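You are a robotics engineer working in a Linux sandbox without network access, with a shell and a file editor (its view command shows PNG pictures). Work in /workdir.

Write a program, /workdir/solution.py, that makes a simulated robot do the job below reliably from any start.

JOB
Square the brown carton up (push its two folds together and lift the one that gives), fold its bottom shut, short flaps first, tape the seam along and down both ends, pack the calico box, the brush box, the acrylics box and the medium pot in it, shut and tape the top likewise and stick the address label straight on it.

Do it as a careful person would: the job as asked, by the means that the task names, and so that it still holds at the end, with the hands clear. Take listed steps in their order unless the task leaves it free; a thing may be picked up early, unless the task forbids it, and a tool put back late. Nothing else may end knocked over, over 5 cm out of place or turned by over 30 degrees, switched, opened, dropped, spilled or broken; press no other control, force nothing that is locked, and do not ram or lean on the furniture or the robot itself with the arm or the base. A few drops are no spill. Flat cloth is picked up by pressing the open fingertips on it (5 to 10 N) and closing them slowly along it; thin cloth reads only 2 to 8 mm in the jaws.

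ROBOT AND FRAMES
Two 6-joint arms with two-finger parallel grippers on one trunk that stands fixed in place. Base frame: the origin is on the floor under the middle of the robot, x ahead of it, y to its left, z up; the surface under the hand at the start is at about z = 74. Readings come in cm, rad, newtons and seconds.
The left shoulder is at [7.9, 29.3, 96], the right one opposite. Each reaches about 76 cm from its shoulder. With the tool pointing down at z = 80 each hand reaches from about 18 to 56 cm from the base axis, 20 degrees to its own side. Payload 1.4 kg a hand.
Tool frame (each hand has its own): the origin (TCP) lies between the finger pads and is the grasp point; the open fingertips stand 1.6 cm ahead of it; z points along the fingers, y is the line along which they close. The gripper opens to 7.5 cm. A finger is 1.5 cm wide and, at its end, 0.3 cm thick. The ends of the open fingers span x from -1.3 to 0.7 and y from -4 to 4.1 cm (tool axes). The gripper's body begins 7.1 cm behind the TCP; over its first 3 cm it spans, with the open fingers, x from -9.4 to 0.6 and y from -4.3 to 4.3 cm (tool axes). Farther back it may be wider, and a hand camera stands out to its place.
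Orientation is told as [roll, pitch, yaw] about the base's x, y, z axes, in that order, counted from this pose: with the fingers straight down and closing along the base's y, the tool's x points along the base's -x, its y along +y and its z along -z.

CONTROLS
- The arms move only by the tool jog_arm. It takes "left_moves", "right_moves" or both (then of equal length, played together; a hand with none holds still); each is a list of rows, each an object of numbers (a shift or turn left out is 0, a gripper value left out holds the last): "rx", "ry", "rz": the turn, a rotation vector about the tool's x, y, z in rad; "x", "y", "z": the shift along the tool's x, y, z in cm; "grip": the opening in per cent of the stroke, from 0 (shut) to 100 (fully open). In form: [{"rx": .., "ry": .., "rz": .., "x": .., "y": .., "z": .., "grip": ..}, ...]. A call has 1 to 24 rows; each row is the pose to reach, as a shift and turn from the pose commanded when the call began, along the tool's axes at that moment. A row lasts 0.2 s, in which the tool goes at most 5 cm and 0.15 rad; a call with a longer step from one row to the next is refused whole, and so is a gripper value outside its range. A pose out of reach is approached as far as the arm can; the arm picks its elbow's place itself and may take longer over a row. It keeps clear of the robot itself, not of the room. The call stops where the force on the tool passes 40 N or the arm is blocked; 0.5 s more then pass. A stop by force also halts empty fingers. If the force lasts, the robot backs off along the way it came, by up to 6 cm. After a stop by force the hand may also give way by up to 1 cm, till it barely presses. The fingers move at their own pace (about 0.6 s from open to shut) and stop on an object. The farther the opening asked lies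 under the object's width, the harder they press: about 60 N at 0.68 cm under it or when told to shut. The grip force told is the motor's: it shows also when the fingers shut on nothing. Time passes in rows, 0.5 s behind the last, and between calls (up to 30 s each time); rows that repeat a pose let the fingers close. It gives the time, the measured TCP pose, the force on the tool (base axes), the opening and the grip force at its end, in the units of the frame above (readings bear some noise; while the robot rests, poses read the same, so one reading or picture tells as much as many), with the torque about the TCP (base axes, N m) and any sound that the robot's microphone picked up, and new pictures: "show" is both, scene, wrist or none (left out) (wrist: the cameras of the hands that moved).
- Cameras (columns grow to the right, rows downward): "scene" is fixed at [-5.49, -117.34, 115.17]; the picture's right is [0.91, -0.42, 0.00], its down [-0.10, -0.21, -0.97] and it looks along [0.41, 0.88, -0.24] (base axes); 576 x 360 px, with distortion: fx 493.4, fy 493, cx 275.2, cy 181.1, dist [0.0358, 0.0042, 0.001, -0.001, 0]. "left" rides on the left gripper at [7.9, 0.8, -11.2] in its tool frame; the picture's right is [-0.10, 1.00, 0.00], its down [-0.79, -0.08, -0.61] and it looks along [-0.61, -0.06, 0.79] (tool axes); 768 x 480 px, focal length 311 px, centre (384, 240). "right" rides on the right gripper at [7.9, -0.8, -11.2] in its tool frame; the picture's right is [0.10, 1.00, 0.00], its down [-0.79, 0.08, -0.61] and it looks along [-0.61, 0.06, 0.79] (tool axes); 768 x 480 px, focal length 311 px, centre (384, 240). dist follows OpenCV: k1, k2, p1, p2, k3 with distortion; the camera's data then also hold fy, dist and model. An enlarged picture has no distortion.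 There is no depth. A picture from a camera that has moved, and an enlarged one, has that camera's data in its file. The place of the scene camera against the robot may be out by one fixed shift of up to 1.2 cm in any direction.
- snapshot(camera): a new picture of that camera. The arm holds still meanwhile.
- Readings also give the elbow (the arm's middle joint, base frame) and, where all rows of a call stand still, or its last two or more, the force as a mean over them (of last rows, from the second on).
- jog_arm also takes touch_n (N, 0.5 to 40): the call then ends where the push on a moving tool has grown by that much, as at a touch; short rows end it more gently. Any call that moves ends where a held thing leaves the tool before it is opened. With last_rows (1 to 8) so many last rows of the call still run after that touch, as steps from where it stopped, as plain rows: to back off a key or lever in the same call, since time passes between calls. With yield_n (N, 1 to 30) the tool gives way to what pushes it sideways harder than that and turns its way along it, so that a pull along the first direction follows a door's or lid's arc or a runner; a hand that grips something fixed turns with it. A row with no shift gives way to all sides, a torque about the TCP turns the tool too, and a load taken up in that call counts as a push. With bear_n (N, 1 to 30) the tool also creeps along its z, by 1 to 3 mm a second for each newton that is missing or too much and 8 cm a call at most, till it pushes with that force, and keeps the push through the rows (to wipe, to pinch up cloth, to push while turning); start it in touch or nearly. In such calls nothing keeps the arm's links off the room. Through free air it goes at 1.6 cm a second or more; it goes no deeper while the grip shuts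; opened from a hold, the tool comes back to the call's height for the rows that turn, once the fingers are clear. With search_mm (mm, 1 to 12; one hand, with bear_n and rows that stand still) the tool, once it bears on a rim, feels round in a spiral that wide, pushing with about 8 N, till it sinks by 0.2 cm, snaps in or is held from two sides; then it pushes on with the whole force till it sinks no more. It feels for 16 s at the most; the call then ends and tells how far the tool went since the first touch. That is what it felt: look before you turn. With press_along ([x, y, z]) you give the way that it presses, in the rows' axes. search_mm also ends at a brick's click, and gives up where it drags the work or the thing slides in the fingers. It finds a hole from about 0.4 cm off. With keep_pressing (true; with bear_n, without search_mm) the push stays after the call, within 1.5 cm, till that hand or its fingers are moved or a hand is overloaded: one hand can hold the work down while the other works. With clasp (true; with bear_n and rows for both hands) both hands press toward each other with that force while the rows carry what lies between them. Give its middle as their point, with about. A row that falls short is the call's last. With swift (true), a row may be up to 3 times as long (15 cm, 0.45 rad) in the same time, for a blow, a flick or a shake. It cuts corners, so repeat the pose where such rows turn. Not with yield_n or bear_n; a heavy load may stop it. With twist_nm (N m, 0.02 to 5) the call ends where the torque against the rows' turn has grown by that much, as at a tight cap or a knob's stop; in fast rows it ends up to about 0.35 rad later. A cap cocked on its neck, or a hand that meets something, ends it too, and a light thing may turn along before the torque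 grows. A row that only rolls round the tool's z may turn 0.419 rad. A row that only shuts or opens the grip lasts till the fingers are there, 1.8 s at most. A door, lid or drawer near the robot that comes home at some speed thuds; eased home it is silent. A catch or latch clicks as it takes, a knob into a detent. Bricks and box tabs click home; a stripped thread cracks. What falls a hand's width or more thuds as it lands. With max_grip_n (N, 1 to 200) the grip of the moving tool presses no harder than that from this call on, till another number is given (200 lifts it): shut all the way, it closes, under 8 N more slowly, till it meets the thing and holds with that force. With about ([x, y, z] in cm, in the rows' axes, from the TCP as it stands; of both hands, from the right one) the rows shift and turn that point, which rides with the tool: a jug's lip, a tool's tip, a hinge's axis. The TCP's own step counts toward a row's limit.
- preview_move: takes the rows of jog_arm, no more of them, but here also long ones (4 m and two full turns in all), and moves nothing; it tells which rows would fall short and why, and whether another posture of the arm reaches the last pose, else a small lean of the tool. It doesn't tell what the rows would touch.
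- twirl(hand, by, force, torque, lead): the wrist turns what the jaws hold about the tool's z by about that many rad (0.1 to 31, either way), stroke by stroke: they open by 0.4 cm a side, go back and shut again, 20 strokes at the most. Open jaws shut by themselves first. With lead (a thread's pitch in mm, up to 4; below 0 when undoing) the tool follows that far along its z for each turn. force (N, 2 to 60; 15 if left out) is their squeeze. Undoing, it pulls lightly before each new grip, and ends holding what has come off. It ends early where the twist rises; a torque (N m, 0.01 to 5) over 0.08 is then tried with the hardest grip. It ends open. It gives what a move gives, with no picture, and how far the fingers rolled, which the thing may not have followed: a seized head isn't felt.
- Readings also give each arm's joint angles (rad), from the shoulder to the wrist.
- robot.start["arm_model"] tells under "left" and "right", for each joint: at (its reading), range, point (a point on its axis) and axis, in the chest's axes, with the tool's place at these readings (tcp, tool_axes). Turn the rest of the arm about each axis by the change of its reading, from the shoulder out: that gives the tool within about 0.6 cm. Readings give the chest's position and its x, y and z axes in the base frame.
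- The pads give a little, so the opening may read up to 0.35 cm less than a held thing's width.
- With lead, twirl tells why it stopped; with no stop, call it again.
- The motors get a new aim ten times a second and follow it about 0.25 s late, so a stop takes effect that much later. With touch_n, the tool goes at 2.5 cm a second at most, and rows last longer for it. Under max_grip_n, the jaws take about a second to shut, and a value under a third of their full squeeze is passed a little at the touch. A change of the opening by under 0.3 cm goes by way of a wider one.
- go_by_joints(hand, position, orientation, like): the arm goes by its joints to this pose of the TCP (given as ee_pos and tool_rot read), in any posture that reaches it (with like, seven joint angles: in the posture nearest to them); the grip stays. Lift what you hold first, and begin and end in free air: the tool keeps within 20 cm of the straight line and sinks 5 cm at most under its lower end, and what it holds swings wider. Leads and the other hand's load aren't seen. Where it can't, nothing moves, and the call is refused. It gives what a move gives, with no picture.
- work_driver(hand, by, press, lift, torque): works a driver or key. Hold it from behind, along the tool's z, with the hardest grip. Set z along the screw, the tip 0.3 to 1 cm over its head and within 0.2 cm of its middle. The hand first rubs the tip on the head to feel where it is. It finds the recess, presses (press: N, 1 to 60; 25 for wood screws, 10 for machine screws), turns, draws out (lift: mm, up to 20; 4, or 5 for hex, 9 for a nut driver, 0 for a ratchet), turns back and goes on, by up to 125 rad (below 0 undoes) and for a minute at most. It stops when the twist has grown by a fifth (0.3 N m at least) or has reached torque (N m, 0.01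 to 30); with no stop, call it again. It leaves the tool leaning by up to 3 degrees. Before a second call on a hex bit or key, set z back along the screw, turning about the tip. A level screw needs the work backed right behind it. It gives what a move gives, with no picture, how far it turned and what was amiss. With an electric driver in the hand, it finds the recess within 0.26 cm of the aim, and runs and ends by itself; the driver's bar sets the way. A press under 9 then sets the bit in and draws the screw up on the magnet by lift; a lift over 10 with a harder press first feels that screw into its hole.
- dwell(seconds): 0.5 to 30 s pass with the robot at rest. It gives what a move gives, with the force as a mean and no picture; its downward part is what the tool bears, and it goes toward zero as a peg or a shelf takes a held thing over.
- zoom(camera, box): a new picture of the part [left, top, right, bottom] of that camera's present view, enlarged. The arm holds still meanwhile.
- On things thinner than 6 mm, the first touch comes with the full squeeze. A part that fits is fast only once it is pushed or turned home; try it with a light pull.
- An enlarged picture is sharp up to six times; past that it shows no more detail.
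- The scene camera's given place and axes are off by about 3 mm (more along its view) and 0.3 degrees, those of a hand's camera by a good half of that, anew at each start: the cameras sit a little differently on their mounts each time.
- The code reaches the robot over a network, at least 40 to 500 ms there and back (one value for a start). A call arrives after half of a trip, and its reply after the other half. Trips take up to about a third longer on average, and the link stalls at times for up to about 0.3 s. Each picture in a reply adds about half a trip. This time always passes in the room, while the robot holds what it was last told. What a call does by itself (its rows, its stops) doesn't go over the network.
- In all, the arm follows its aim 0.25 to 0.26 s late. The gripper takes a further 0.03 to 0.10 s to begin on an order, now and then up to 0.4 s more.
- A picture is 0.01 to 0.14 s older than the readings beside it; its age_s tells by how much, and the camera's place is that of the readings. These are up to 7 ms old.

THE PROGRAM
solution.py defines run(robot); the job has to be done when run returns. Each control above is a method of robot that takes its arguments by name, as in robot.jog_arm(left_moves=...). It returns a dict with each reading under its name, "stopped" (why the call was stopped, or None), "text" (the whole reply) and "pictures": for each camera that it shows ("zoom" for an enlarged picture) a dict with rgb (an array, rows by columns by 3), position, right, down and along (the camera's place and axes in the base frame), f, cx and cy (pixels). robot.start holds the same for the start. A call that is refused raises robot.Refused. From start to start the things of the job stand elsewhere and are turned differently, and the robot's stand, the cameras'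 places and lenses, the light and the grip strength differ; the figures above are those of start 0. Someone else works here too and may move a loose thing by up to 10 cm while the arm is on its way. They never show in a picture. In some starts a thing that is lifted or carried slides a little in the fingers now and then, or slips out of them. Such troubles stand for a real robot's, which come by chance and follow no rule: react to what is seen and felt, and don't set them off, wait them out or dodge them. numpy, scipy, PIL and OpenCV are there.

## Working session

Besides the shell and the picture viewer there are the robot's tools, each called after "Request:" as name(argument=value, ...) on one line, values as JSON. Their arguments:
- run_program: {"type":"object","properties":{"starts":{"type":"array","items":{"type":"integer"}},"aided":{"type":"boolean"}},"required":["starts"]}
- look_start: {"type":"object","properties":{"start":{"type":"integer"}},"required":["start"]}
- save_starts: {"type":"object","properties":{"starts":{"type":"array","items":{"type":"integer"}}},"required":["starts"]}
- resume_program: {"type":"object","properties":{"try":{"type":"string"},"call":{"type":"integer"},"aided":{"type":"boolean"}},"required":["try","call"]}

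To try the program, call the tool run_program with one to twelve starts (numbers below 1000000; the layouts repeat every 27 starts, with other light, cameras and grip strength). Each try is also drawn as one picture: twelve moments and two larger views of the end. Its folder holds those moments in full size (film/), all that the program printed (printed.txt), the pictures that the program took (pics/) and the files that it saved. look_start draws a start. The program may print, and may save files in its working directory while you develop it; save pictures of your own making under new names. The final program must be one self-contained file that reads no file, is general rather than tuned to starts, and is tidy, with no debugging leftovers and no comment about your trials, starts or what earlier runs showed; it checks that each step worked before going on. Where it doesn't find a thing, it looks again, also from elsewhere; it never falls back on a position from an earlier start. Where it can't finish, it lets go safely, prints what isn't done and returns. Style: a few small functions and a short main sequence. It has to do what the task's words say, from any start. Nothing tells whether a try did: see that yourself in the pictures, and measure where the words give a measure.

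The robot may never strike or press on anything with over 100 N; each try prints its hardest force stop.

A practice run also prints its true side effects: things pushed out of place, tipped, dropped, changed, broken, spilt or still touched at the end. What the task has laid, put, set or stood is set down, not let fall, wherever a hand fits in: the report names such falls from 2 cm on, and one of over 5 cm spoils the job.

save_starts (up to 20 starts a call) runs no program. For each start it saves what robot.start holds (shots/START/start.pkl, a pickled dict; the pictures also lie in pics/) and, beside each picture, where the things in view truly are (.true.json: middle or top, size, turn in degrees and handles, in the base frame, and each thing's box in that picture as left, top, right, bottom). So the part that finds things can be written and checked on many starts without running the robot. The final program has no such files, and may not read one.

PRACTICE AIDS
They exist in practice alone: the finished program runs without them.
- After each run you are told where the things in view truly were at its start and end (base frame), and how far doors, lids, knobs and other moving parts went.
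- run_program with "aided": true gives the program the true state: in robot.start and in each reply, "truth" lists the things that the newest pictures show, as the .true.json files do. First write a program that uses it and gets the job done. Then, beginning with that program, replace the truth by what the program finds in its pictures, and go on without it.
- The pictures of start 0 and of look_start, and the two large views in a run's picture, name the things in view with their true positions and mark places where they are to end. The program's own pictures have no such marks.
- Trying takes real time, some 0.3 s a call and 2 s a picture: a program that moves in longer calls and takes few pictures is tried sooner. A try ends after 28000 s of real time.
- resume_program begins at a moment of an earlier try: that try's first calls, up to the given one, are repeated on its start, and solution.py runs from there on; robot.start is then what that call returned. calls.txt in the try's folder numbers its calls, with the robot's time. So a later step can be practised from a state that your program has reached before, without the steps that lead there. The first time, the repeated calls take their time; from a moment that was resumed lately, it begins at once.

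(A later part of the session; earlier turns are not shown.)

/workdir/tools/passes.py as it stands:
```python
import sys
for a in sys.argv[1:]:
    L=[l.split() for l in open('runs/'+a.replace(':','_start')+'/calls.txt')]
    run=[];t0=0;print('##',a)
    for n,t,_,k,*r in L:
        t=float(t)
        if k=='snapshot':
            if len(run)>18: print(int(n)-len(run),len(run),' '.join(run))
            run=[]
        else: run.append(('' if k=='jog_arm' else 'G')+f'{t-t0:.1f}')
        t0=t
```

Request:
run_program(starts=[237,238,239,240,241,242,243,244,245,246,247,248])

```text
start 237: the program ran to its end; ended at 1999 s after 805 calls; force stops 1, the hardest at 40 N; side effects: none; picture: runs/128_start237/film.png
truly, at the start (base frame, cm): brown carton middle [55.7, -25.7, 74.2], turned -101.0 degrees; calico box middle [48.5, -4.5, 75.8], turned 14.0 degrees; brown carton inside top [51.6, -24.9, 81.8], turned -101.0 degrees; brush box middle [38.9, -0.8, 75.0], turned 51.0 degrees; acrylics box middle [40.0, 19.8, 75.7], turned 151.0 degrees; medium pot middle [49.1, 13.1, 75.9], turned 107.0 degrees; address label middle [58.5, 6.9, 81.5], turned -76.0 degrees; used flat brush middle [25.1, 47.0, 84.6], turned -45.0 degrees; used round brush middle [24.1, 46.7, 84.1], turned -45.0 degrees; used filbert brush middle [25.2, 48.2, 83.6], turned -45.0 degrees; brown brush pot middle [23.3, 48.8, 80.2], turned -45.0 degrees; brown carton left bottom flap middle [48.3, -20.6, 74.8], turned to 0.0 degrees (shut 90.0, open 0.0); brown carton front bottom flap middle [47.2, -24.0, 74.2], turned to 0.0 degrees (shut 90.0, open 0.0); brown carton back bottom flap middle [44.3, -38.7, 75.1], turned to 0.0 degrees (shut 90.0, open 0.0); brown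 carton right bottom flap middle [44.0, -42.2, 74.4], turned to -0.0 degrees (shut 90.0, open 0.0); brown carton left wall middle [56.4, -22.2, 74.8], turned to 2.0 degrees (shut 90.0, open 0.0)
truly, at the end (base frame, cm): brown carton middle [53.8, -11.7, 79.0], turned -39.0 degrees; address label middle [49.9, -13.6, 84.0], turned -128.0 degrees; used round brush middle [24.1, 46.7, 84.1], turned -45.0 degrees; used flat brush middle [25.1, 47.0, 84.6], turned -45.0 degrees; used filbert brush middle [25.2, 48.2, 83.6], turned -45.0 degrees; brown brush pot middle [23.3, 48.8, 80.2], turned -45.0 degrees; brown carton back top flap middle [46.6, -20.7, 83.8], turned to 89.7 degrees (shut 90.0, open 0.0); brown carton back wall middle [44.2, -23.7, 79.0], turned to 90.2 degrees (shut 90.0, open 0.0); brown carton left top flap middle [43.3, -13.0, 83.4], turned to 89.7 degrees (shut 90.0, open 0.0); brown carton right top flap middle [54.7, -22.3, 83.4], turned to 89.7 degrees (shut 90.0, open 0.0); brown carton front top flap middle [51.4, -14.7, 83.8], turned to 89.4 degrees (shut 90.0, open 0.0); brown carton back bottom flap middle [46.6, -20.7, 74.2], turned to 90.0 degrees (shut 90.0, open 0.0); brown carton left wall middle [40.3, -10.7, 79.0], turned to 89.8 degrees (shut 90.0, open 0.0); brown carton right wall middle [57.7, -24.7, 79.0], turned to 89.8 degrees (shut 90.0, open 0.0)
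truly, parts that move: brown carton left bottom flap turns from 90 (shut) to 0 (open) degrees: 0 at the start, -3.9 to 112.7 on the way, 89.7 at the end; brown carton front bottom flap turns from 90 (shut) to 0 (open) degrees: 0 at the start, -0.1 to 90.3 on the way, 90 at the end; brown carton back bottom flap turns from 90 (shut) to 0 (open) degrees: 0 at the start, -1.6 to 90.3 on the way, 90 at the end; brown carton right bottom flap turns from 90 (shut) to 0 (open) degrees: -0 at the start, -0 to 116.9 on the way, 89.7 at the end; brown carton left wall turns from 90 (shut) to 0 (open) degrees: 2 at the start, 2 to 135 on the way, 89.8 at the end; brown carton back wall turns from 90 (shut) to 0 (open) degrees: 178 at the start, 45 to 178 on the way, 90.2 at the end; brown carton right wall turns from 90 (shut) to 0 (open) degrees: 2 at the start, 2 to 135 on the way, 89.8 at the end; brown carton back top flap turns from 90 (shut) to 0 (open) degrees: 0 at the start, -2.2 to 90.3 on the way, 89.7 at the end
Mishap: the right flap does not stay over the short ones.
Mishap: the tape gun slipped out of the fingers.
Mishap: the acrylics box is not in the fingers.
Mishap: the tape does not cover the seam and both ends.
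The carton is packed, taped and labelled.

start 238: the program ran to its end; ended at 1188 s after 504 calls; force stops 0; side effects: none; picture: runs/128_start238/film.png
truly, at the start (base frame, cm): brown carton middle [47.9, -12.1, 74.2], turned -74.0 degrees; calico box middle [40.2, 3.9, 75.8], turned 16.0 degrees; brown carton inside top [43.8, -13.2, 81.8], turned -74.0 degrees; brush box middle [38.2, 10.7, 75.0], turned 16.0 degrees; acrylics box middle [27.9, 18.3, 75.7], turned -150.0 degrees; medium pot middle [46.8, 27.6, 75.9], turned 43.0 degrees; address label middle [56.1, 14.7, 81.5], turned -74.0 degrees; brown carton left bottom flap middle [39.0, -11.0, 74.8], turned to 0.0 degrees (shut 90.0, open 0.0); brown carton front bottom flap middle [39.6, -14.4, 74.2], turned to 0.0 degrees (shut 90.0, open 0.0); brown carton left wall middle [46.9, -8.7, 74.8], turned to 2.0 degrees (shut 90.0, open 0.0); brown carton back bottom flap middle [43.7, -28.8, 75.1], turned to 0.0 degrees (shut 90.0, open 0.0); label feeder middle [59.8, 15.8, 77.7], turned -74.0 degrees; brown carton right bottom flap middle [45.1, -32.1, 74.4], turned to -0.0 degrees (shut 90.0, open 0.0); brown carton back wall middle [52.0, -26.5, 75.1], turned to 178.0 degrees (shut 90.0, open 0.0); brown carton left top flap middle [54.8, -6.4, 74.8], turned to 0.0 degrees (shut 90.0, open 0.0); brown carton front top flap middle [56.2, -9.7, 74.2], turned to 0.0 degrees (shut 90.0, open 0.0)
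truly, at the end (base frame, cm): brown carton middle [54.2, -11.0, 79.0], turned -38.0 degrees; address label middle [50.6, -12.6, 84.1], turned -127.0 degrees; brown carton back top flap middle [47.2, -20.2, 83.8], turned to 89.9 degrees (shut 90.0, open 0.0); brown carton back wall middle [44.8, -23.2, 79.0], turned to 90.5 degrees (shut 90.0, open 0.0); brown carton left top flap middle [43.7, -12.6, 83.4], turned to 89.8 degrees (shut 90.0, open 0.0); brown carton right top flap middle [55.3, -21.7, 83.4], turned to 89.9 degrees (shut 90.0, open 0.0); brown carton front top flap middle [51.9, -14.0, 83.8], turned to 90.2 degrees (shut 90.0, open 0.0); brown carton back bottom flap middle [47.2, -20.2, 74.2], turned to 90.0 degrees (shut 90.0, open 0.0); brown carton left wall middle [40.7, -10.2, 79.0], turned to 89.5 degrees (shut 90.0, open 0.0); brown carton right wall middle [58.3, -24.0, 79.0], turned to 89.5 degrees (shut 90.0, open 0.0); red tape gun middle [59.4, -50.0, 76.9], turned 39.0 degrees
truly, parts that move: brown carton left bottom flap turns from 90 (shut) to 0 (open) degrees: 0 at the start, 0 to 108.8 on the way, 89.7 at the end; brown carton front bottom flap turns from 90 (shut) to 0 (open) degrees: 0 at the start, 0 to 90.3 on the way, 90 at the end; brown carton left wall turns from 90 (shut) to 0 (open) degrees: 2 at the start, 2 to 135 on the way, 89.5 at the end; brown carton back bottom flap turns from 90 (shut) to 0 (open) degrees: 0 at the start, 0 to 90.3 on the way, 90 at the end; brown carton right bottom flap turns from 90 (shut) to 0 (open) degrees: -0 at the start, -0 to 117 on the way, 89.7 at the end; brown carton back wall turns from 90 (shut) to 0 (open) degrees: 178 at the start, 45 to 178 on the way, 90.5 at the end; brown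 carton left top flap turns from 90 (shut) to 0 (open) degrees: 0 at the start, -1.5 to 110 on the way, 89.8 at the end; brown carton front top flap turns from 90 (shut) to 0 (open) degrees: 0 at the start, -0.1 to 90.2 on the way, 90.2 at the end
Mishap: the tape gun is not in the fingers.
The carton is packed, taped and labelled.

start 239: the program ran to its end; ended at 1242 s after 534 calls; force stops 0; side effects: none; picture: runs/128_start239/film.png
truly, at the start (base frame, cm): brown carton middle [44.6, -17.0, 74.2], turned -91.0 degrees; calico box middle [35.4, 1.9, 75.8], turned 21.0 degrees; brown carton inside top [40.4, -16.9, 81.8], turned -91.0 degrees; brush box middle [34.4, 5.6, 75.0], turned 20.0 degrees; acrylics box middle [27.8, 24.9, 75.7], turned -142.0 degrees; medium pot middle [41.0, 21.2, 75.9], turned 159.0 degrees; address label middle [52.0, 16.0, 81.5], turned -72.0 degrees; used flat brush middle [18.0, 54.1, 84.6], turned -45.0 degrees; used round brush middle [17.0, 53.8, 84.1], turned -45.0 degrees; used filbert brush middle [18.2, 55.3, 83.6], turned -45.0 degrees; brown carton left bottom flap middle [36.4, -13.4, 74.8], turned to 0.0 degrees (shut 90.0, open 0.0); brown carton front bottom flap middle [36.0, -16.9, 74.2], turned to 0.0 degrees (shut 90.0, open 0.0); brown brush pot middle [16.3, 55.9, 80.2], turned -45.0 degrees; brown carton left wall middle [44.7, -13.5, 74.8], turned to 2.0 degrees (shut 90.0, open 0.0); brown carton back bottom flap middle [35.8, -31.9, 75.1], turned to 0.0 degrees (shut 90.0, open 0.0); brown carton right bottom flap middle [36.2, -35.4, 74.4], turned to -0.0 degrees (shut 90.0, open 0.0)
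truly, at the end (base frame, cm): brown carton middle [53.5, -10.8, 79.0], turned -38.0 degrees; address label middle [50.4, -11.7, 84.0], turned -127.0 degrees; used round brush middle [17.0, 53.8, 84.1], turned -45.0 degrees; used flat brush middle [18.0, 54.1, 84.6], turned -45.0 degrees; brown carton back top flap middle [46.4, -19.9, 83.8], turned to 89.8 degrees (shut 90.0, open 0.0); brown carton back wall middle [44.0, -22.9, 79.0], turned to 90.0 degrees (shut 90.0, open 0.0); brown brush pot middle [16.3, 55.9, 80.2], turned -45.0 degrees; brown carton left top flap middle [43.0, -12.4, 83.4], turned to 89.7 degrees (shut 90.0, open 0.0); brown carton right top flap middle [54.6, -21.4, 83.4], turned to 89.7 degrees (shut 90.0, open 0.0); brown carton front top flap middle [51.1, -13.8, 83.8], turned to 89.9 degrees (shut 90.0, open 0.0); brown carton left wall middle [39.9, -10.0, 79.0], turned to 90.0 degrees (shut 90.0, open 0.0); brown carton right wall middle [57.6, -23.8, 79.0], turned to 90.0 degrees (shut 90.0, open 0.0)
truly, parts that move: brown carton left bottom flap turns from 90 (shut) to 0 (open) degrees: 0 at the start, 0 to 111.1 on the way, 89.7 at the end; brown carton front bottom flap turns from 90 (shut) to 0 (open) degrees: 0 at the start, -0.2 to 90.3 on the way, 90 at the end; brown carton left wall turns from 90 (shut) to 0 (open) degrees: 2 at the start, 2 to 135 on the way, 90 at the end; brown carton back bottom flap turns from 90 (shut) to 0 (open) degrees: 0 at the start, 0 to 90 on the way, 90 at the end; brown carton right bottom flap turns from 90 (shut) to 0 (open) degrees: -0 at the start, -0 to 114.2 on the way, 89.7 at the end; brown carton left top flap turns from 90 (shut) to 0 (open) degrees: 0 at the start, 0 to 111.9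 on the way, 89.7 at the end; brown carton front top flap turns from 90 (shut) to 0 (open) degrees: 0 at the start, -1.5 to 89.9 on the way, 89.9 at the end; brown carton back wall turns from 90 (shut) to 0 (open) degrees: 178 at the start, 45 to 178 on the way, 90 at the end
The carton is packed, taped and labelled.

start 240: the program ran to its end; ended at 1248 s after 434 calls; force stops 18, the hardest at 40 N; side effects: none; picture: runs/128_start240/film.png
truly, at the start (base frame, cm): calico box middle [40.3, -0.6, 75.8], turned 12.0 degrees; brown carton inside top [49.6, -16.6, 81.8], turned -85.0 degrees; brush box middle [39.9, 4.5, 75.0], turned 8.0 degrees; acrylics box middle [43.7, 22.1, 75.7], turned 93.0 degrees; medium pot middle [28.4, 12.0, 75.9], turned -133.0 degrees; address label middle [54.6, 11.4, 81.5], turned -97.0 degrees; brown carton front bottom flap middle [45.2, -16.9, 74.2], turned to 0.0 degrees (shut 90.0, open 0.0); brown carton left bottom flap middle [45.3, -13.4, 74.8], turned to 0.0 degrees (shut 90.0, open 0.0); brown carton back bottom flap middle [46.4, -31.8, 75.1], turned to 0.0 degrees (shut 90.0, open 0.0); brown carton left wall middle [53.5, -12.7, 74.8], turned to 2.0 degrees (shut 90.0, open 0.0); brown carton right bottom flap middle [47.1, -35.3, 74.4], turned to -0.0 degrees (shut 90.0, open 0.0); brown carton back wall middle [55.0, -31.1, 75.1], turned to 178.0 degrees (shut 90.0, open 0.0); label feeder middle [58.4, 10.9, 77.7], turned -97.0 degrees; brown carton right wall middle [55.3, -34.7, 74.4], turned to 2.0 degrees (shut 90.0, open 0.0); brown carton left top flap middle [61.7, -12.0, 74.8], turned to 0.0 degrees (shut 90.0, open 0.0); brown carton front top flap middle [62.4, -15.5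, 74.2], turned to 0.0 degrees (shut 90.0, open 0.0)
truly, at the end (base frame, cm): brown carton middle [40.2, -21.2, 86.4], turned -44.0 degrees; calico box middle [31.1, 18.5, 75.8], turned -33.0 degrees; brown carton inside top [45.5, -15.7, 90.6], turned -44.0 degrees; brush box middle [39.9, 4.5, 75.0], turned 8.0 degrees; acrylics box middle [43.7, 22.1, 75.7], turned 93.0 degrees; medium pot middle [28.4, 12.0, 75.9], turned -133.0 degrees; address label middle [54.6, 11.4, 81.5], turned -97.0 degrees; used round brush middle [20.6, 50.2, 84.1], turned -45.0 degrees; used flat brush middle [21.6, 50.6, 84.6], turned -45.0 degrees; brown carton front bottom flap middle [42.3, -19.0, 93.5], turned to 52.5 degrees (shut 90.0, open 0.0); used filbert brush middle [21.7, 51.8, 83.6], turned -45.0 degrees; brown brush pot middle [19.8, 52.3, 80.2], turned -45.0 degrees; brown carton right bottom flap middle [50.8, -20.8, 91.0], turned to 87.2 degrees (shut 90.0, open 0.0); brown carton left bottom flap middle [40.3, -10.5, 91.0], turned to 87.2 degrees (shut 90.0, open 0.0); brown carton front top flap middle [40.3, -21.1, 77.8], turned to 1.5 degrees (shut 90.0, open 0.0); brown carton right wall middle [53.6, -23.5, 86.4], turned to 90.1 degrees (shut 90.0, open 0.0)
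truly, parts that move: brown carton front bottom flap turns from 90 (shut) to 0 (open) degrees: 0 at the start, 0 to 90.3 on the way, 52.5 at the end; brown carton left bottom flap turns from 90 (shut) to 0 (open) degrees: 0 at the start, 0 to 106.7 on the way, 87.2 at the end; brown carton back bottom flap turns from 90 (shut) to 0 (open) degrees: 0 at the start, -1.3 to 88.9 on the way, 51.3 at the end; brown carton left wall turns from 90 (shut) to 0 (open) degrees: 2 at the start, 2 to 135 on the way, 90.1 at the end; brown carton right bottom flap turns from 90 (shut) to 0 (open) degrees: -0 at the start, -0 to 117.3 on the way, 87.2 at the end; brown carton back wall turns from 90 (shut) to 0 (open) degrees: 178 at the start, 45 to 178 on the way, 89.9 at the end; brown carton right wall turns from 90 (shut) to 0 (open) degrees: 2 at the start, 2 to 135 on the way, 90.1 at the end; brown carton left top flap turns from 90 (shut) to 0 (open) degrees: 0 at the start, 0 to 0 on the way, 0 at the end
Mishap: the tape gun slipped out of the fingers.
Mishap: stopped in row 24 (right hand): the arm was blocked (hand on something outside); the commanded pose is now the measured one.
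Mishap: stopped in row 24 (right hand): the arm was blocked (hand on something outside); the commanded pose is now the measured one.
Mishap: stopped in row 24 (right hand): the arm was blocked (hand on something outside); the commanded pose is now the measured one.
Mishap: stopped in row 23 (right hand): the arm was blocked (hand on something outside); the commanded pose is now the measured one.
Mishap: stopped in row 24 (right hand): the arm was blocked (hand on something outside); the commanded pose is now the measured one.
Mishap: stopped in row 24 (right hand): the arm was blocked (hand on something outside); the commanded pose is now the measured one.
Mishap: stopped in row 24 (right hand): the arm was blocked (hand on something outside); the commanded pose is now the measured one.
Mishap: stopped in row 3 (right hand): the arm was blocked (hand on something outside); the commanded pose is now the measured one.
Mishap: stopped in row 24 (right hand): the arm was blocked (hand on something outside); the commanded pose is now the measured one.
Mishap: stopped in row 24 (right hand): the arm was blocked (hand on something outside); the commanded pose is now the measured one.
Mishap: stopped in row 24 (right hand): the arm was blocked (hand on something outside); the commanded pose is now the measured one.
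Mishap: stopped in row 2 (right hand): the force on the tool passed its limit at 40 N (the readings are from after the stop); the commanded pose is now the measured one.
Mishap: stopped in row 2 (right hand): the force on the tool passed its limit at 40 N (the readings are from after the stop); the commanded pose is now the measured one.
Mishap: stopped in row 24 (right hand): the arm was blocked (hand on something outside); the commanded pose is now the measured one.
Mishap: stopped in row 24 (right hand): the arm was blocked (hand on something outside); the commanded pose is now the measured one.
Not done: fold and tape its bottom, turn it over, pack the goods, fold and tape its top, stick the label on, put the tape gun back.

start 241: the program ran to its end; ended at 1370 s after 526 calls; force stops 0; side effects: none; picture: runs/128_start241/film.png
truly, at the start (base frame, cm): brown carton middle [48.7, -12.6, 74.2], turned -87.0 degrees; calico box middle [36.6, 0.4, 75.8], turned 16.0 degrees; brown carton inside top [44.5, -12.9, 81.8], turned -87.0 degrees; brush box middle [36.8, 6.3, 75.0], turned 11.0 degrees; acrylics box middle [27.7, 18.4, 75.7], turned -111.0 degrees; medium pot middle [46.3, 25.9, 75.9], turned 19.0 degrees; address label middle [53.1, 14.5, 81.5], turned -98.0 degrees; used flat brush middle [18.0, 54.1, 84.6], turned -45.0 degrees; used round brush middle [17.0, 53.8, 84.1], turned -45.0 degrees; used filbert brush middle [18.2, 55.3, 83.6], turned -45.0 degrees; brown carton front bottom flap middle [40.0, -13.1, 74.2], turned to 0.0 degrees (shut 90.0, open 0.0); brown carton left bottom flap middle [40.2, -9.6, 74.8], turned to 0.0 degrees (shut 90.0, open 0.0); brown carton back bottom flap middle [40.9, -28.1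, 75.1], turned to 0.0 degrees (shut 90.0, open 0.0); brown brush pot middle [16.3, 55.9, 80.2], turned -45.0 degrees; brown carton right bottom flap middle [41.5, -31.6, 74.4], turned to -0.0 degrees (shut 90.0, open 0.0); brown carton left wall middle [48.5, -9.1, 74.8], turned to 2.0 degrees (shut 90.0, open 0.0)
truly, at the end (base frame, cm): brown carton middle [53.7, -11.5, 79.0], turned -38.0 degrees; address label middle [50.1, -12.3, 84.0], turned -127.0 degrees; used flat brush middle [18.0, 54.1, 84.6], turned -45.0 degrees; used round brush middle [17.0, 53.8, 84.1], turned -45.0 degrees; brown carton back top flap middle [46.3, -20.3, 83.8], turned to 89.8 degrees (shut 90.0, open 0.0); brown carton back wall middle [43.9, -23.3, 79.0], turned to 88.2 degrees (shut 90.0, open 0.0); brown brush pot middle [16.3, 55.9, 80.2], turned -45.0 degrees; brown carton left top flap middle [42.9, -13.0, 83.4], turned to 89.7 degrees (shut 90.0, open 0.0); brown carton right top flap middle [54.7, -21.8, 83.4], turned to 89.7 degrees (shut 90.0, open 0.0); brown carton front top flap middle [51.4, -14.5, 83.8], turned to 89.9 degrees (shut 90.0, open 0.0); brown carton left wall middle [40.0, -10.6, 79.0], turned to 91.8 degrees (shut 90.0, open 0.0); brown carton back bottom flap middle [46.3, -20.3, 74.2], turned to 90.0 degrees (shut 90.0, open 0.0); brown carton right wall middle [57.7, -24.3, 79.0], turned to 91.8 degrees (shut 90.0, open 0.0)
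truly, parts that move: brown carton front bottom flap turns from 90 (shut) to 0 (open) degrees: 0 at the start, 0 to 90.3 on the way, 90 at the end; brown carton left bottom flap turns from 90 (shut) to 0 (open) degrees: 0 at the start, 0 to 108.4 on the way, 89.7 at the end; brown carton back bottom flap turns from 90 (shut) to 0 (open) degrees: 0 at the start, -0.6 to 90.3 on the way, 90 at the end; brown carton right bottom flap turns from 90 (shut) to 0 (open) degrees: -0 at the start, -0 to 117.7 on the way, 89.7 at the end; brown carton left wall turns from 90 (shut) to 0 (open) degrees: 2 at the start, 2 to 135 on the way, 91.8 at the end; brown carton back wall turns from 90 (shut) to 0 (open) degrees: 178 at the start, 45 to 178 on the way, 88.2 at the end; brown carton left top flap turns from 90 (shut) to 0 (open) degrees: 0 at the start, -1.5 to 109.7 on the way, 89.7 at the end; brown carton front top flap turns from 90 (shut) to 0 (open) degrees: 0 at the start, -2.3 to 89.9 on the way, 89.9 at the end
The carton is packed, taped and labelled.

start 242: the program ran to its end; ended at 1823 s after 647 calls; force stops 0; side effects: none; picture: runs/128_start242/film.png
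truly, at the start (base frame, cm): brown carton middle [48.0, -17.3, 74.2], turned -54.0 degrees; calico box middle [38.7, -0.8, 75.8], turned 17.0 degrees; brown carton inside top [44.6, -19.8, 81.8], turned -54.0 degrees; brush box middle [38.7, 5.1, 75.0], turned 21.0 degrees; acrylics box middle [33.1, 14.8, 75.7], turned -136.0 degrees; medium pot middle [46.2, 24.3, 75.9], turned 169.0 degrees; address label middle [55.4, 9.8, 81.5], turned -59.0 degrees; brown carton left bottom flap middle [39.2, -19.3, 74.8], turned to 0.0 degrees (shut 90.0, open 0.0); brown carton front bottom flap middle [41.0, -22.4, 74.2], turned to 0.0 degrees (shut 90.0, open 0.0); brown brush pot middle [19.8, 52.3, 80.2], turned -45.0 degrees; brown carton left wall middle [45.9, -14.5, 74.8], turned to 2.0 degrees (shut 90.0, open 0.0); brown carton left top flap middle [52.6, -9.7, 74.8], turned to 0.0 degrees (shut 90.0, open 0.0); brown carton back bottom flap middle [49.7, -34.5, 75.1], turned to 0.0 degrees (shut 90.0, open 0.0); brown carton front top flap middle [55.0, -12.3, 74.2], turned to 0.0 degrees (shut 90.0, open 0.0); brown carton back wall middle [56.7, -29.5, 75.1], turned to 178.0 degrees (shut 90.0, open 0.0); brown carton right bottom flap middle [52.1, -37.2, 74.4], turned to -0.0 degrees (shut 90.0, open 0.0)
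truly, at the end (base frame, cm): brown carton middle [52.8, -11.1, 79.0], turned -41.0 degrees; address label middle [49.7, -11.9, 84.0], turned -130.0 degrees; brown carton back top flap middle [45.2, -19.8, 83.8], turned to 89.9 degrees (shut 90.0, open 0.0); brown carton back wall middle [42.7, -22.6, 79.0], turned to 89.6 degrees (shut 90.0, open 0.0); brown carton right top flap middle [53.4, -21.6, 83.4], turned to 89.9 degrees (shut 90.0, open 0.0); brown carton left top flap middle [42.1, -12.1, 83.4], turned to 89.8 degrees (shut 90.0, open 0.0); brown carton front top flap middle [50.3, -14.0, 83.8], turned to 90.2 degrees (shut 90.0, open 0.0); brown carton back bottom flap middle [45.2, -19.8, 74.2], turned to 90.0 degrees (shut 90.0, open 0.0); brown carton right wall middle [56.2, -24.2, 79.0], turned to 90.4 degrees (shut 90.0, open 0.0); brown carton left wall middle [39.3, -9.6, 79.0], turned to 90.4 degrees (shut 90.0, open 0.0)
truly, parts that move: brown carton left bottom flap turns from 90 (shut) to 0 (open) degrees: 0 at the start, 0 to 109.7 on the way, 89.7 at the end; brown carton front bottom flap turns from 90 (shut) to 0 (open) degrees: 0 at the start, -0.2 to 90.3 on the way, 90 at the end; brown carton left wall turns from 90 (shut) to 0 (open) degrees: 2 at the start, 2 to 135 on the way, 90.4 at the end; brown carton left top flap turns from 90 (shut) to 0 (open) degrees: 0 at the start, 0 to 110.3 on the way, 89.8 at the end; brown carton back bottom flap turns from 90 (shut) to 0 (open) degrees: 0 at the start, -1.3 to 90.3 on the way, 90 at the end; brown carton front top flap turns from 90 (shut) to 0 (open) degrees: 0 at the start, -1.3 to 90.2 on the way, 90.2 at the end; brown carton back wall turns from 90 (shut) to 0 (open)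 degrees: 178 at the start, 45 to 178 on the way, 89.6 at the end; brown carton right bottom flap turns from 90 (shut) to 0 (open) degrees: -0 at the start, -0 to 111.7 on the way, 89.7 at the end
Mishap: the tape gun is not in the fingers.
Mishap: the tape gun is not back in its place.
Mishap: the tape gun is not back in its place.
Mishap: the tape gun is not back in its place.
Mishap: the tape gun is not back in its place.
Mishap: the tape gun is not back in its place.
Mishap: the tape gun is not back in its place.
Mishap: the tape gun is not back in its place.
Mishap: the tape gun is not back in its place.
Not done: put the tape gun back.

start 243: the program ran to its end; ended at 974 s after 355 calls; force stops 1, the hardest at 40 N; side effects: none; picture: runs/128_start243/film.png
truly, at the start (base frame, cm): calico box middle [40.8, 2.0, 75.8], turned 14.0 degrees; brown carton inside top [47.8, -15.3, 81.8], turned -97.0 degrees; brush box middle [42.7, 11.3, 75.0], turned 22.0 degrees; acrylics box middle [30.5, 20.4, 75.7], turned 176.0 degrees; medium pot middle [58.1, 25.1, 75.9], turned -75.0 degrees; address label middle [61.5, 11.3, 81.5], turned -99.0 degrees; brown carton front bottom flap middle [43.5, -14.8, 74.2], turned to 0.0 degrees (shut 90.0, open 0.0); brown carton left bottom flap middle [44.3, -11.3, 74.8], turned to 0.0 degrees (shut 90.0, open 0.0); brown carton back bottom flap middle [41.6, -29.6, 75.1], turned to 0.0 degrees (shut 90.0, open 0.0); brown carton right bottom flap middle [41.5, -33.2, 74.4], turned to -0.0 degrees (shut 90.0, open 0.0); brown carton left wall middle [52.5, -12.4, 74.8], turned to 2.0 degrees (shut 90.0, open 0.0); brown carton back wall middle [50.1, -30.7, 75.1], turned to 178.0 degrees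 (shut 90.0, open 0.0); brown carton right wall middle [49.7, -34.2, 74.4], turned to 2.0 degrees (shut 90.0, open 0.0); label feeder middle [65.3, 10.7, 77.7], turned -99.0 degrees; brown carton left top flap middle [60.6, -13.4, 74.8], turned to 0.0 degrees (shut 90.0, open 0.0); brown carton front top flap middle [60.6, -16.9, 74.2], turned to 0.0 degrees (shut 90.0, open 0.0)
truly, at the end (base frame, cm): brown carton middle [36.2, -19.4, 86.4], turned -63.0 degrees; calico box middle [44.7, 22.6, 75.8], turned 46.0 degrees; brown carton inside top [43.1, -16.0, 90.6], turned -63.0 degrees; brush box middle [42.7, 11.3, 75.0], turned 22.0 degrees; acrylics box middle [30.5, 20.4, 75.7], turned 176.0 degrees; address label middle [61.5, 11.3, 81.5], turned -99.0 degrees; brown carton front bottom flap middle [37.3, -18.9, 94.8], turned to 17.8 degrees (shut 90.0, open 0.0); brown carton right bottom flap middle [46.7, -22.9, 91.8], turned to 73.6 degrees (shut 90.0, open 0.0); used round brush middle [24.1, 53.8, 84.1], turned -45.0 degrees; used flat brush middle [25.1, 54.1, 84.6], turned -45.0 degrees; used filbert brush middle [25.2, 55.3, 83.6], turned -45.0 degrees; brown carton right wall middle [48.2, -26.3, 86.3], turned to 87.5 degrees (shut 90.0, open 0.0); brown carton front top flap middle [36.1, -19.5, 77.8], turned to -1.1 degrees (shut 90.0, open 0.0); brown brush pot middle [23.3, 55.9, 80.2], turned -45.0 degrees; brown carton left bottom flap middle [39.8, -9.7, 90.9], turned to 87.8 degrees (shut 90.0, open 0.0); brown carton right top flap middle [48.2, -26.3, 78.1], turned to -0.4 degrees (shut 90.0, open 0.0)
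truly, parts that move: brown carton front bottom flap turns from 90 (shut) to 0 (open) degrees: 0 at the start, 0 to 44.2 on the way, 17.8 at the end; brown carton left bottom flap turns from 90 (shut) to 0 (open) degrees: 0 at the start, 0 to 125.9 on the way, 87.8 at the end; brown carton back bottom flap turns from 90 (shut) to 0 (open) degrees: 0 at the start, -1.4 to 1.1 on the way, -0.9 at the end; brown carton right bottom flap turns from 90 (shut) to 0 (open) degrees: -0 at the start, -0 to 116.5 on the way, 73.6 at the end; brown carton left wall turns from 90 (shut) to 0 (open) degrees: 2 at the start, 2 to 135 on the way, 87.5 at the end; brown carton back wall turns from 90 (shut) to 0 (open) degrees: 178 at the start, 45 to 178 on the way, 92.5 at the end; brown carton right wall turns from 90 (shut) to 0 (open) degrees: 2 at the start, 2 to 135 on the way, 87.5 at the end; brown carton left top flap turns from 90 (shut) to 0 (open) degrees: 0 at the start, -37.7 to 0 on the way, -16.1 at the end
Mishap: the right flap springs open again.
Mishap: the right flap springs open again.
Mishap: the right flap springs open again.
Mishap: the right flap springs open again.
Mishap: the right flap springs open again.
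Mishap: the right flap springs open again.
Mishap: the right flap springs open again.
Mishap: the right flap springs open again.
Not done: fold and tape its bottom, turn it over, pack the goods, fold and tape its top, stick the label on.

start 244: the program ran to its end; ended at 1329 s after 550 calls; force stops 1, the hardest at 40 N; side effects: none; picture: runs/128_start244/film.png
truly, at the start (base frame, cm): brown carton middle [52.3, -15.9, 74.2], turned -78.0 degrees; calico box middle [35.0, -1.7, 75.8], turned 29.0 degrees; brown carton inside top [48.1, -16.8, 81.8], turned -78.0 degrees; brush box middle [35.4, 5.4, 75.0], turned 13.0 degrees; acrylics box middle [26.8, 19.9, 75.7], turned -138.0 degrees; medium pot middle [38.7, 26.0, 75.9], turned -125.0 degrees; address label middle [45.8, 15.9, 81.5], turned -57.0 degrees; brown carton left bottom flap middle [43.5, -14.2, 74.8], turned to 0.0 degrees (shut 90.0, open 0.0); brown carton front bottom flap middle [43.8, -17.7, 74.2], turned to 0.0 degrees (shut 90.0, open 0.0); brown carton left wall middle [51.5, -12.5, 74.8], turned to 2.0 degrees (shut 90.0, open 0.0); brown carton back bottom flap middle [47.0, -32.4, 75.1], turned to 0.0 degrees (shut 90.0, open 0.0); label feeder middle [49.0, 17.9, 77.7], turned -57.0 degrees; brown carton right bottom flap middle [48.1, -35.7, 74.4], turned to -0.0 degrees (shut 90.0, open 0.0); brown carton back wall middle [55.4, -30.6, 75.1], turned to 178.0 degrees (shut 90.0, open 0.0); brown carton left top flap middle [59.6, -10.8, 74.8], turned to 0.0 degrees (shut 90.0, open 0.0); brown carton front top flap middle [60.7, -14.1, 74.2], turned to 0.0 degrees (shut 90.0, open 0.0)
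truly, at the end (base frame, cm): brown carton middle [52.8, -10.4, 79.0], turned -41.0 degrees; address label middle [48.7, -11.8, 84.0], turned -130.0 degrees; used round brush middle [17.0, 53.8, 84.1], turned -45.0 degrees; used flat brush middle [18.0, 54.1, 84.6], turned -45.0 degrees; used filbert brush middle [18.2, 55.3, 83.6], turned -45.0 degrees; brown brush pot middle [16.3, 55.9, 80.2], turned -45.0 degrees; brown carton back top flap middle [44.8, -18.8, 83.8], turned to 89.7 degrees (shut 90.0, open 0.0); brown carton back wall middle [42.3, -21.6, 79.0], turned to 88.0 degrees (shut 90.0, open 0.0); brown carton left top flap middle [41.9, -11.3, 83.4], turned to 89.7 degrees (shut 90.0, open 0.0); brown carton right top flap middle [53.2, -20.8, 83.4], turned to 89.7 degrees (shut 90.0, open 0.0); label feeder middle [49.0, 17.9, 77.7], turned -57.0 degrees; brown carton back bottom flap middle [44.8, -18.8, 74.2], turned to 90.0 degrees (shut 90.0, open 0.0); brown carton front top flap middle [50.3, -13.3, 83.8], turned to 90.0 degrees (shut 90.0, open 0.0); brown carton left wall middle [39.2, -8.7, 79.0], turned to 92.0 degrees (shut 90.0, open 0.0)
truly, parts that move: brown carton left bottom flap turns from 90 (shut) to 0 (open) degrees: 0 at the start, 0 to 109.3 on the way, 89.7 at the end; brown carton front bottom flap turns from 90 (shut) to 0 (open) degrees: 0 at the start, 0 to 90.3 on the way, 90 at the end; brown carton left wall turns from 90 (shut) to 0 (open) degrees: 2 at the start, 2 to 135 on the way, 92 at the end; brown carton back bottom flap turns from 90 (shut) to 0 (open) degrees: 0 at the start, -0.5 to 90.3 on the way, 90 at the end; brown carton right bottom flap turns from 90 (shut) to 0 (open) degrees: -0 at the start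, -0 to 123.3 on the way, 89.7 at the end; brown carton back wall turns from 90 (shut) to 0 (open) degrees: 178 at the start, 45 to 178 on the way, 88 at the end; brown carton left top flap turns from 90 (shut) to 0 (open) degrees: 0 at the start, -1.5 to 112.8 on the way, 89.7 at the end; brown carton front top flap turns from 90 (shut) to 0 (open) degrees: 0 at the start, -0.9 to 90 on the way, 90 at the end
The carton is packed, taped and labelled.

start 245: the program ran to its end; ended at 1149 s after 495 calls; force stops 0; side effects: none; picture: runs/128_start245/film.png
truly, at the start (base frame, cm): brown carton middle [46.9, -5.2, 74.2], turned -77.0 degrees; calico box middle [37.0, 10.6, 75.8], turned 12.0 degrees; brown carton inside top [42.8, -6.1, 81.8], turned -77.0 degrees; brush box middle [33.8, 16.9, 75.0], turned 14.0 degrees; acrylics box middle [24.0, 24.3, 75.7], turned -137.0 degrees; medium pot middle [39.2, 31.8, 75.9], turned 147.0 degrees; address label middle [48.4, 24.1, 81.5], turned -55.0 degrees; brown carton left bottom flap middle [38.0, -3.6, 74.8], turned to 0.0 degrees (shut 90.0, open 0.0); brown carton front bottom flap middle [38.4, -7.1, 74.2], turned to 0.0 degrees (shut 90.0, open 0.0); brown carton left wall middle [46.1, -1.8, 74.8], turned to 2.0 degrees (shut 90.0, open 0.0); brown carton back bottom flap middle [41.8, -21.7, 75.1], turned to 0.0 degrees (shut 90.0, open 0.0); brown carton right bottom flap middle [42.9, -25.1, 74.4], turned to -0.0 degrees (shut 90.0, open 0.0); brown carton left top flap middle [54.1, 0.1, 74.8], turned to 0.0 degrees (shut 90.0, open 0.0); brown carton back wall middle [50.2, -19.8, 75.1], turned to 178.0 degrees (shut 90.0, open 0.0); brown carton front top flap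 middle [55.3, -3.3, 74.2], turned to 0.0 degrees (shut 90.0, open 0.0); label feeder middle [51.5, 26.2, 77.7], turned -55.0 degrees
truly, at the end (base frame, cm): brown carton middle [53.3, -11.3, 79.0], turned -40.0 degrees; address label middle [49.9, -12.1, 84.0], turned -127.0 degrees; brown carton back top flap middle [46.1, -20.3, 83.8], turned to 89.8 degrees (shut 90.0, open 0.0); brown carton back wall middle [43.6, -23.2, 79.0], turned to 90.8 degrees (shut 90.0, open 0.0); used flat brush middle [18.0, 61.2, 84.6], turned -45.0 degrees; used filbert brush middle [18.1, 62.4, 83.6], turned -45.0 degrees; brown carton left top flap middle [42.8, -12.5, 83.4], turned to 89.7 degrees (shut 90.0, open 0.0); brown carton right top flap middle [54.1, -22.0, 83.4], turned to 89.7 degrees (shut 90.0, open 0.0); brown carton front top flap middle [50.8, -14.2, 83.8], turned to 90.0 degrees (shut 90.0, open 0.0); brown carton back bottom flap middle [46.1, -20.3, 74.2], turned to 90.0 degrees (shut 90.0, open 0.0); brown brush pot middle [16.2, 62.9, 80.2], turned -45.0 degrees; brown carton left wall middle [39.8, -10.1, 79.0], turned to 89.2 degrees (shut 90.0, open 0.0); label feeder middle [51.5, 26.2, 77.7], turned -55.0 degrees; brown carton right wall middle [57.1, -24.4, 79.0], turned to 89.2 degrees (shut 90.0, open 0.0)
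truly, parts that move: brown carton left bottom flap turns from 90 (shut) to 0 (open) degrees: 0 at the start, 0 to 113.8 on the way, 89.7 at the end; brown carton front bottom flap turns from 90 (shut) to 0 (open) degrees: 0 at the start, 0 to 90.3 on the way, 90 at the end; brown carton left wall turns from 90 (shut) to 0 (open) degrees: 2 at the start, 2 to 135 on the way, 89.2 at the end; brown carton back bottom flap turns from 90 (shut) to 0 (open) degrees: 0 at the start, 0 to 90.1 on the way, 90 at the end; brown carton right bottom flap turns from 90 (shut) to 0 (open) degrees: -0 at the start, -0 to 115.6 on the way, 89.7 at the end; brown carton left top flap turns from 90 (shut) to 0 (open) degrees: 0 at the start, -1.4 to 112 on the way, 89.7 at the end; brown carton back wall turns from 90 (shut) to 0 (open) degrees: 178 at the start, 45 to 178 on the way, 90.8 at the end; brown carton front top flap turns from 90 (shut) to 0 (open) degrees: 0 at the start, -1.1 to 90 on the way, 90 at the end
The carton is packed, taped and labelled.

start 246: the program ran to its end; ended at 1254 s after 526 calls; force stops 0; side effects: none; picture: runs/128_start246/film.png
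truly, at the start (base frame, cm): calico box middle [36.6, 0.4, 75.8], turned 16.0 degrees; brown carton inside top [41.7, -12.3, 81.8], turned -77.0 degrees; brush box middle [35.1, 10.4, 75.0], turned 3.0 degrees; acrylics box middle [31.1, 26.1, 75.7], turned 119.0 degrees; medium pot middle [45.2, 18.5, 75.9], turned -107.0 degrees; address label middle [55.5, 13.6, 81.5], turned -74.0 degrees; brown carton left bottom flap middle [37.0, -9.8, 74.8], turned to 0.0 degrees (shut 90.0, open 0.0); brown carton front bottom flap middle [37.4, -13.3, 74.2], turned to 0.0 degrees (shut 90.0, open 0.0); brown carton back bottom flap middle [40.7, -27.9, 75.1], turned to 0.0 degrees (shut 90.0, open 0.0); brown carton left wall middle [45.1, -8.0, 74.8], turned to 2.0 degrees (shut 90.0, open 0.0); brown carton right bottom flap middle [41.9, -31.3, 74.4], turned to -0.0 degrees (shut 90.0, open 0.0); label feeder middle [59.2, 14.6, 77.7], turned -74.0 degrees; brown carton back wall middle [49.1, -26.0, 75.1], turned to 178.0 degrees (shut 90.0, open 0.0); brown carton left top flap middle [53.1, -6.2, 74.8], turned to 0.0 degrees (shut 90.0, open 0.0); brown carton right wall middle [49.9, -29.5, 74.4], turned to 2.0 degrees (shut 90.0, open 0.0); brown carton front top flap middle [54.3, -9.5, 74.2], turned to 0.0 degrees (shut 90.0, open 0.0)
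truly, at the end (base frame, cm): brown carton middle [52.3, -10.1, 79.0], turned -41.0 degrees; address label middle [48.8, -11.7, 84.0], turned -131.0 degrees; used round brush middle [17.0, 53.8, 84.1], turned -45.0 degrees; used flat brush middle [18.0, 54.1, 84.6], turned -45.0 degrees; used filbert brush middle [18.2, 55.3, 83.6], turned -45.0 degrees; brown carton back top flap middle [44.7, -18.8, 83.8], turned to 89.9 degrees (shut 90.0, open 0.0); brown carton back wall middle [42.2, -21.7, 79.0], turned to 89.5 degrees (shut 90.0, open 0.0); brown brush pot middle [16.3, 55.9, 80.2], turned -45.0 degrees; brown carton right top flap middle [52.9, -20.6, 83.4], turned to 89.8 degrees (shut 90.0, open 0.0); brown carton left top flap middle [41.7, -11.1, 83.4], turned to 89.8 degrees (shut 90.0, open 0.0); brown carton front top flap middle [49.8, -13.0, 83.8], turned to 90.1 degrees (shut 90.0, open 0.0); brown carton back bottom flap middle [44.7, -18.8, 74.2], turned to 90.0 degrees (shut 90.0, open 0.0); brown carton right wall middle [55.8, -23.2, 79.0], turned to 90.5 degrees (shut 90.0, open 0.0); brown carton left wall middle [38.8, -8.6, 79.0], turned to 90.5 degrees (shut 90.0, open 0.0); red tape gun middle [58.4, -52.4, 76.9], turned 18.0 degrees
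truly, parts that move: brown carton left bottom flap turns from 90 (shut) to 0 (open) degrees: 0 at the start, 0 to 109.2 on the way, 89.7 at the end; brown carton front bottom flap turns from 90 (shut) to 0 (open) degrees: 0 at the start, 0 to 90.3 on the way, 90 at the end; brown carton back bottom flap turns from 90 (shut) to 0 (open) degrees: 0 at the start, 0 to 90.3 on the way, 90 at the end; brown carton left wall turns from 90 (shut) to 0 (open) degrees: 2 at the start, 2 to 135 on the way, 90.5 at the end; brown carton right bottom flap turns from 90 (shut) to 0 (open) degrees: -0 at the start, -0 to 118.1 on the way, 89.7 at the end; brown carton back wall turns from 90 (shut) to 0 (open) degrees: 178 at the start, 45 to 178 on the way, 89.5 at the end; brown carton left top flap turns from 90 (shut) to 0 (open) degrees: 0 at the start, 0 to 108.6 on the way, 89.8 at the end; brown carton right wall turns from 90 (shut) to 0 (open) degrees: 2 at the start, 2 to 135 on the way, 90.5 at the end
Mishap: the acrylics box is no longer where it was.
The carton is packed, taped and labelled.

start 247: the program ran to its end; ended at 1246 s after 525 calls; force stops 0; side effects: none; picture: runs/128_start247/film.png
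truly, at the start (base frame, cm): brown carton middle [51.8, -21.8, 74.2], turned -84.0 degrees; calico box middle [42.9, -4.7, 75.8], turned 13.0 degrees; brown carton inside top [47.6, -22.2, 81.8], turned -84.0 degrees; brush box middle [41.3, 4.4, 75.0], turned 34.0 degrees; acrylics box middle [39.2, 19.9, 75.7], turned 48.0 degrees; medium pot middle [54.2, 11.6, 75.9], turned -47.0 degrees; address label middle [61.1, 2.8, 81.5], turned -57.0 degrees; brown carton left bottom flap middle [43.2, -19.2, 74.8], turned to 0.0 degrees (shut 90.0, open 0.0); brown carton front bottom flap middle [43.2, -22.7, 74.2], turned to 0.0 degrees (shut 90.0, open 0.0); brown carton left wall middle [51.4, -18.3, 74.8], turned to 2.0 degrees (shut 90.0, open 0.0); brown carton back bottom flap middle [44.9, -37.6, 75.1], turned to 0.0 degrees (shut 90.0, open 0.0); brown carton right bottom flap middle [45.7, -41.1, 74.4], turned to -0.0 degrees (shut 90.0, open 0.0); brown carton back wall middle [53.5, -36.7, 75.1], turned to 178.0 degrees (shut 90.0, open 0.0); brown carton left top flap middle [59.6, -17.4, 74.8], turned to 0.0 degrees (shut 90.0, open 0.0); brown carton front top flap middle [60.4, -20.8, 74.2], turned to 0.0 degrees (shut 90.0, open 0.0); brown carton right wall middle [53.9, -40.2, 74.4], turned to 2.0 degrees (shut 90.0, open 0.0)
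truly, at the end (base frame, cm): brown carton middle [52.5, -11.1, 79.0], turned -42.0 degrees; address label middle [49.1, -12.5, 84.0], turned -131.0 degrees; used round brush middle [24.1, 46.7, 84.1], turned -45.0 degrees; used flat brush middle [25.1, 47.0, 84.6], turned -45.0 degrees; used filbert brush middle [25.2, 48.2, 83.6], turned -45.0 degrees; brown brush pot middle [23.3, 48.8, 80.2], turned -45.0 degrees; brown carton back top flap middle [44.6, -19.5, 83.8], turned to 89.9 degrees (shut 90.0, open 0.0); brown carton back wall middle [42.0, -22.3, 79.0], turned to 88.9 degrees (shut 90.0, open 0.0); brown carton right top flap middle [52.8, -21.6, 83.4], turned to 89.7 degrees (shut 90.0, open 0.0); brown carton front top flap middle [50.0, -13.9, 83.8], turned to 90.1 degrees (shut 90.0, open 0.0); brown carton back bottom flap middle [44.6, -19.5, 74.2], turned to 90.0 degrees (shut 90.0, open 0.0); brown carton right wall middle [55.5, -24.2, 79.0], turned to 91.1 degrees (shut 90.0, open 0.0)
truly, parts that move: brown carton left bottom flap turns from 90 (shut) to 0 (open) degrees: 0 at the start, 0 to 108.7 on the way, 89.7 at the end; brown carton front bottom flap turns from 90 (shut) to 0 (open) degrees: 0 at the start, -0.5 to 90.3 on the way, 90 at the end; brown carton left wall turns from 90 (shut) to 0 (open) degrees: 2 at the start, 2 to 135 on the way, 91.1 at the end; brown carton back bottom flap turns from 90 (shut) to 0 (open) degrees: 0 at the start, -1.3 to 90.3 on the way, 90 at the end; brown carton right bottom flap turns from 90 (shut) to 0 (open) degrees: -0 at the start, -0.6 to 117 on the way, 89.7 at the end; brown carton back wall turns from 90 (shut) to 0 (open) degrees: 178 at the start, 45 to 178 on the way, 88.9 at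 the end; brown carton left top flap turns from 90 (shut) to 0 (open) degrees: 0 at the start, 0 to 109.4 on the way, 89.7 at the end; brown carton front top flap turns from 90 (shut) to 0 (open) degrees: 0 at the start, -0.2 to 90.1 on the way, 90.1 at the end
The carton is packed, taped and labelled.

start 248: the program ran to its end; ended at 1601 s after 663 calls; force stops 0; side effects: none; picture: runs/128_start248/film.png
truly, at the start (base frame, cm): brown carton middle [48.1, -15.1, 74.2], turned -98.0 degrees; calico box middle [38.9, 2.8, 75.8], turned 17.0 degrees; brown carton inside top [44.0, -14.4, 81.8], turned -98.0 degrees; brush box middle [35.1, 10.3, 75.0], turned 32.0 degrees; acrylics box middle [24.5, 15.7, 75.7], turned 147.0 degrees; medium pot middle [43.8, 19.9, 75.9], turned 64.0 degrees; address label middle [55.2, 11.0, 81.5], turned -77.0 degrees; brown carton back bottom flap middle [37.4, -28.6, 75.1], turned to 0.0 degrees (shut 90.0, open 0.0); brown carton front bottom flap middle [39.6, -13.8, 74.2], turned to 0.0 degrees (shut 90.0, open 0.0); brown carton right bottom flap middle [37.3, -32.2, 74.4], turned to -0.0 degrees (shut 90.0, open 0.0); brown carton left bottom flap middle [40.5, -10.4, 74.8], turned to 0.0 degrees (shut 90.0, open 0.0); brown carton back wall middle [45.9, -29.9, 75.1], turned to 178.0 degrees (shut 90.0, open 0.0); brown carton right wall middle [45.4, -33.4, 74.4], turned to 2.0 degrees (shut 90.0, open 0.0); brown carton left wall middle [48.6, -11.6, 74.8], turned to 2.0 degrees (shut 90.0, open 0.0); brown carton back top flap middle [54.5, -31.2, 75.1], turned to 0.0 degrees (shut 90.0, open 0.0); brown carton front top flap middle [56.7, -16.3, 74.2], turned to 0.0 degrees (shut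 90.0, open 0.0)
truly, at the end (base frame, cm): brown carton middle [53.1, -10.6, 79.0], turned -42.0 degrees; address label middle [49.4, -11.8, 84.0], turned -130.0 degrees; used round brush middle [17.0, 53.8, 84.1], turned -45.0 degrees; used flat brush middle [18.0, 54.1, 84.6], turned -45.0 degrees; brown carton back top flap middle [45.2, -19.0, 83.8], turned to 89.9 degrees (shut 90.0, open 0.0); brown carton back wall middle [42.7, -21.8, 79.0], turned to 88.7 degrees (shut 90.0, open 0.0); brown brush pot middle [16.3, 55.9, 80.2], turned -45.0 degrees; brown carton left top flap middle [42.3, -11.4, 83.4], turned to 89.7 degrees (shut 90.0, open 0.0); brown carton right top flap middle [53.5, -21.0, 83.4], turned to 89.7 degrees (shut 90.0, open 0.0); brown carton front top flap middle [50.6, -13.4, 83.8], turned to 90.0 degrees (shut 90.0, open 0.0); brown carton left wall middle [39.5, -8.8, 79.0], turned to 91.3 degrees (shut 90.0, open 0.0); brown carton right wall middle [56.2, -23.6, 79.0], turned to 91.3 degrees (shut 90.0, open 0.0)
truly, parts that move: brown carton back bottom flap turns from 90 (shut) to 0 (open) degrees: 0 at the start, -1.2 to 90.3 on the way, 90 at the end; brown carton front bottom flap turns from 90 (shut) to 0 (open) degrees: 0 at the start, 0 to 90.3 on the way, 90 at the end; brown carton right bottom flap turns from 90 (shut) to 0 (open) degrees: -0 at the start, -0 to 116.6 on the way, 89.7 at the end; brown carton left bottom flap turns from 90 (shut) to 0 (open) degrees: 0 at the start, 0 to 107.2 on the way, 89.7 at the end; brown carton back wall turns from 90 (shut) to 0 (open) degrees: 178 at the start, 45 to 178 on the way, 88.7 at the end; brown carton right wall turns from 90 (shut) to 0 (open) degrees: 2 at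 the start, 2 to 135 on the way, 91.3 at the end; brown carton left wall turns from 90 (shut) to 0 (open) degrees: 2 at the start, 2 to 135 on the way, 91.3 at the end; brown carton back top flap turns from 90 (shut) to 0 (open) degrees: 0 at the start, -2.6 to 90.3 on the way, 89.9 at the end
Mishap: the tape does not cover the seam and both ends.
Mishap: the flaps are not held shut.
Mishap: the flaps are not held shut.
The carton is packed, taped and labelled.
```

```bash
cd /workdir; for s in 240 242 243; do ls runs/128_start$s/pics/*.png | xargs -n1 basename | sed 's/.png//; s/_right/r/; s/_left/l/' | sort -n | tr '\n' ' ' | tail -c 620; echo; done; python3 tools/passes.py 128:240 | cut -c1-300
```

```text
000_scene 000l 000r 002l 003r 006l 007r 010l 011r 013l 014r 017l 018r 020l 021r 024l 025r 029r 032l 036l 047l 049r 059r 070r 086r 097r 110r 112r 117r 121r 134r 136r 148r 167r 178r 191l 194l 202r 204r 206r 209r 215r 232r 234l 236r 239r 243l 245r 248r 252r 259r 261l 264r 267r 270l 272r 280r 282l 284r 288r 291l 293r 301r 303l 305r 308r 311l 314r 321r 323l 325r 329r 332l 334r 341r 344l 346r 349r 352l 354r 362r 364l 366r 369r 372l 375r 382r 390r 393l 395r 404r 406l 408r 418r 420l 422r 433r 435l 437r 446r 448l 450r 460r 462l 464r 474r 477l 479r 
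016r 019l 020r 023l 024r 026l 028r 032r 035l 040l 052l 054r 063r 074r 090r 103r 105r 109r 124r 126r 138r 157r 168r 181l 185l 192r 194r 197r 199r 206r 257r 261r 264l 273r 275l 286r 288l 290l 292l 294l 296l 298l 300l 303l 307l 315l 317l 321l 330l 333r 337r 344l 351r 353l 355l 358l 368l 370r 374r 379l 387r 389l 392r 396r 402l 411r 413l 415l 419l 429l 432r 436r 442l 450r 452r 455r 472r 482r 495l 497l 503r 505r 507r 509r 516r 559r 561l 563r 565r 568l 570r 572l 594r 596r 598r 604r 609r 611l 613r 618r 623r 626l 628r 633r 638r 640l 642r 647r 653r 655l 657r 662r 667r 669l 671r 677r 682r 684l 686r 691r 696r 698l 700r 706r 
000_scene 000l 000r 002l 003r 006l 007r 010l 011r 014l 015r 017l 019r 022l 023r 025l 026r 029l 031l 036l 047l 049r 059r 071r 087r 100r 102r 106r 120r 122r 142r 153r 158r 161l 172r 174r 176r 187r 192r 194l 205r 207r 210r 220r 225r 227l 238r 240r 242r 252r 258r 260l 272r 274r 276r 286r 291r 293l 305r 307r 309r 319r 324r 326l 337r 339r 341r 351r 356r 358l 369r 371r 373r 383r 388r 391r 405r 
## 128:240
```

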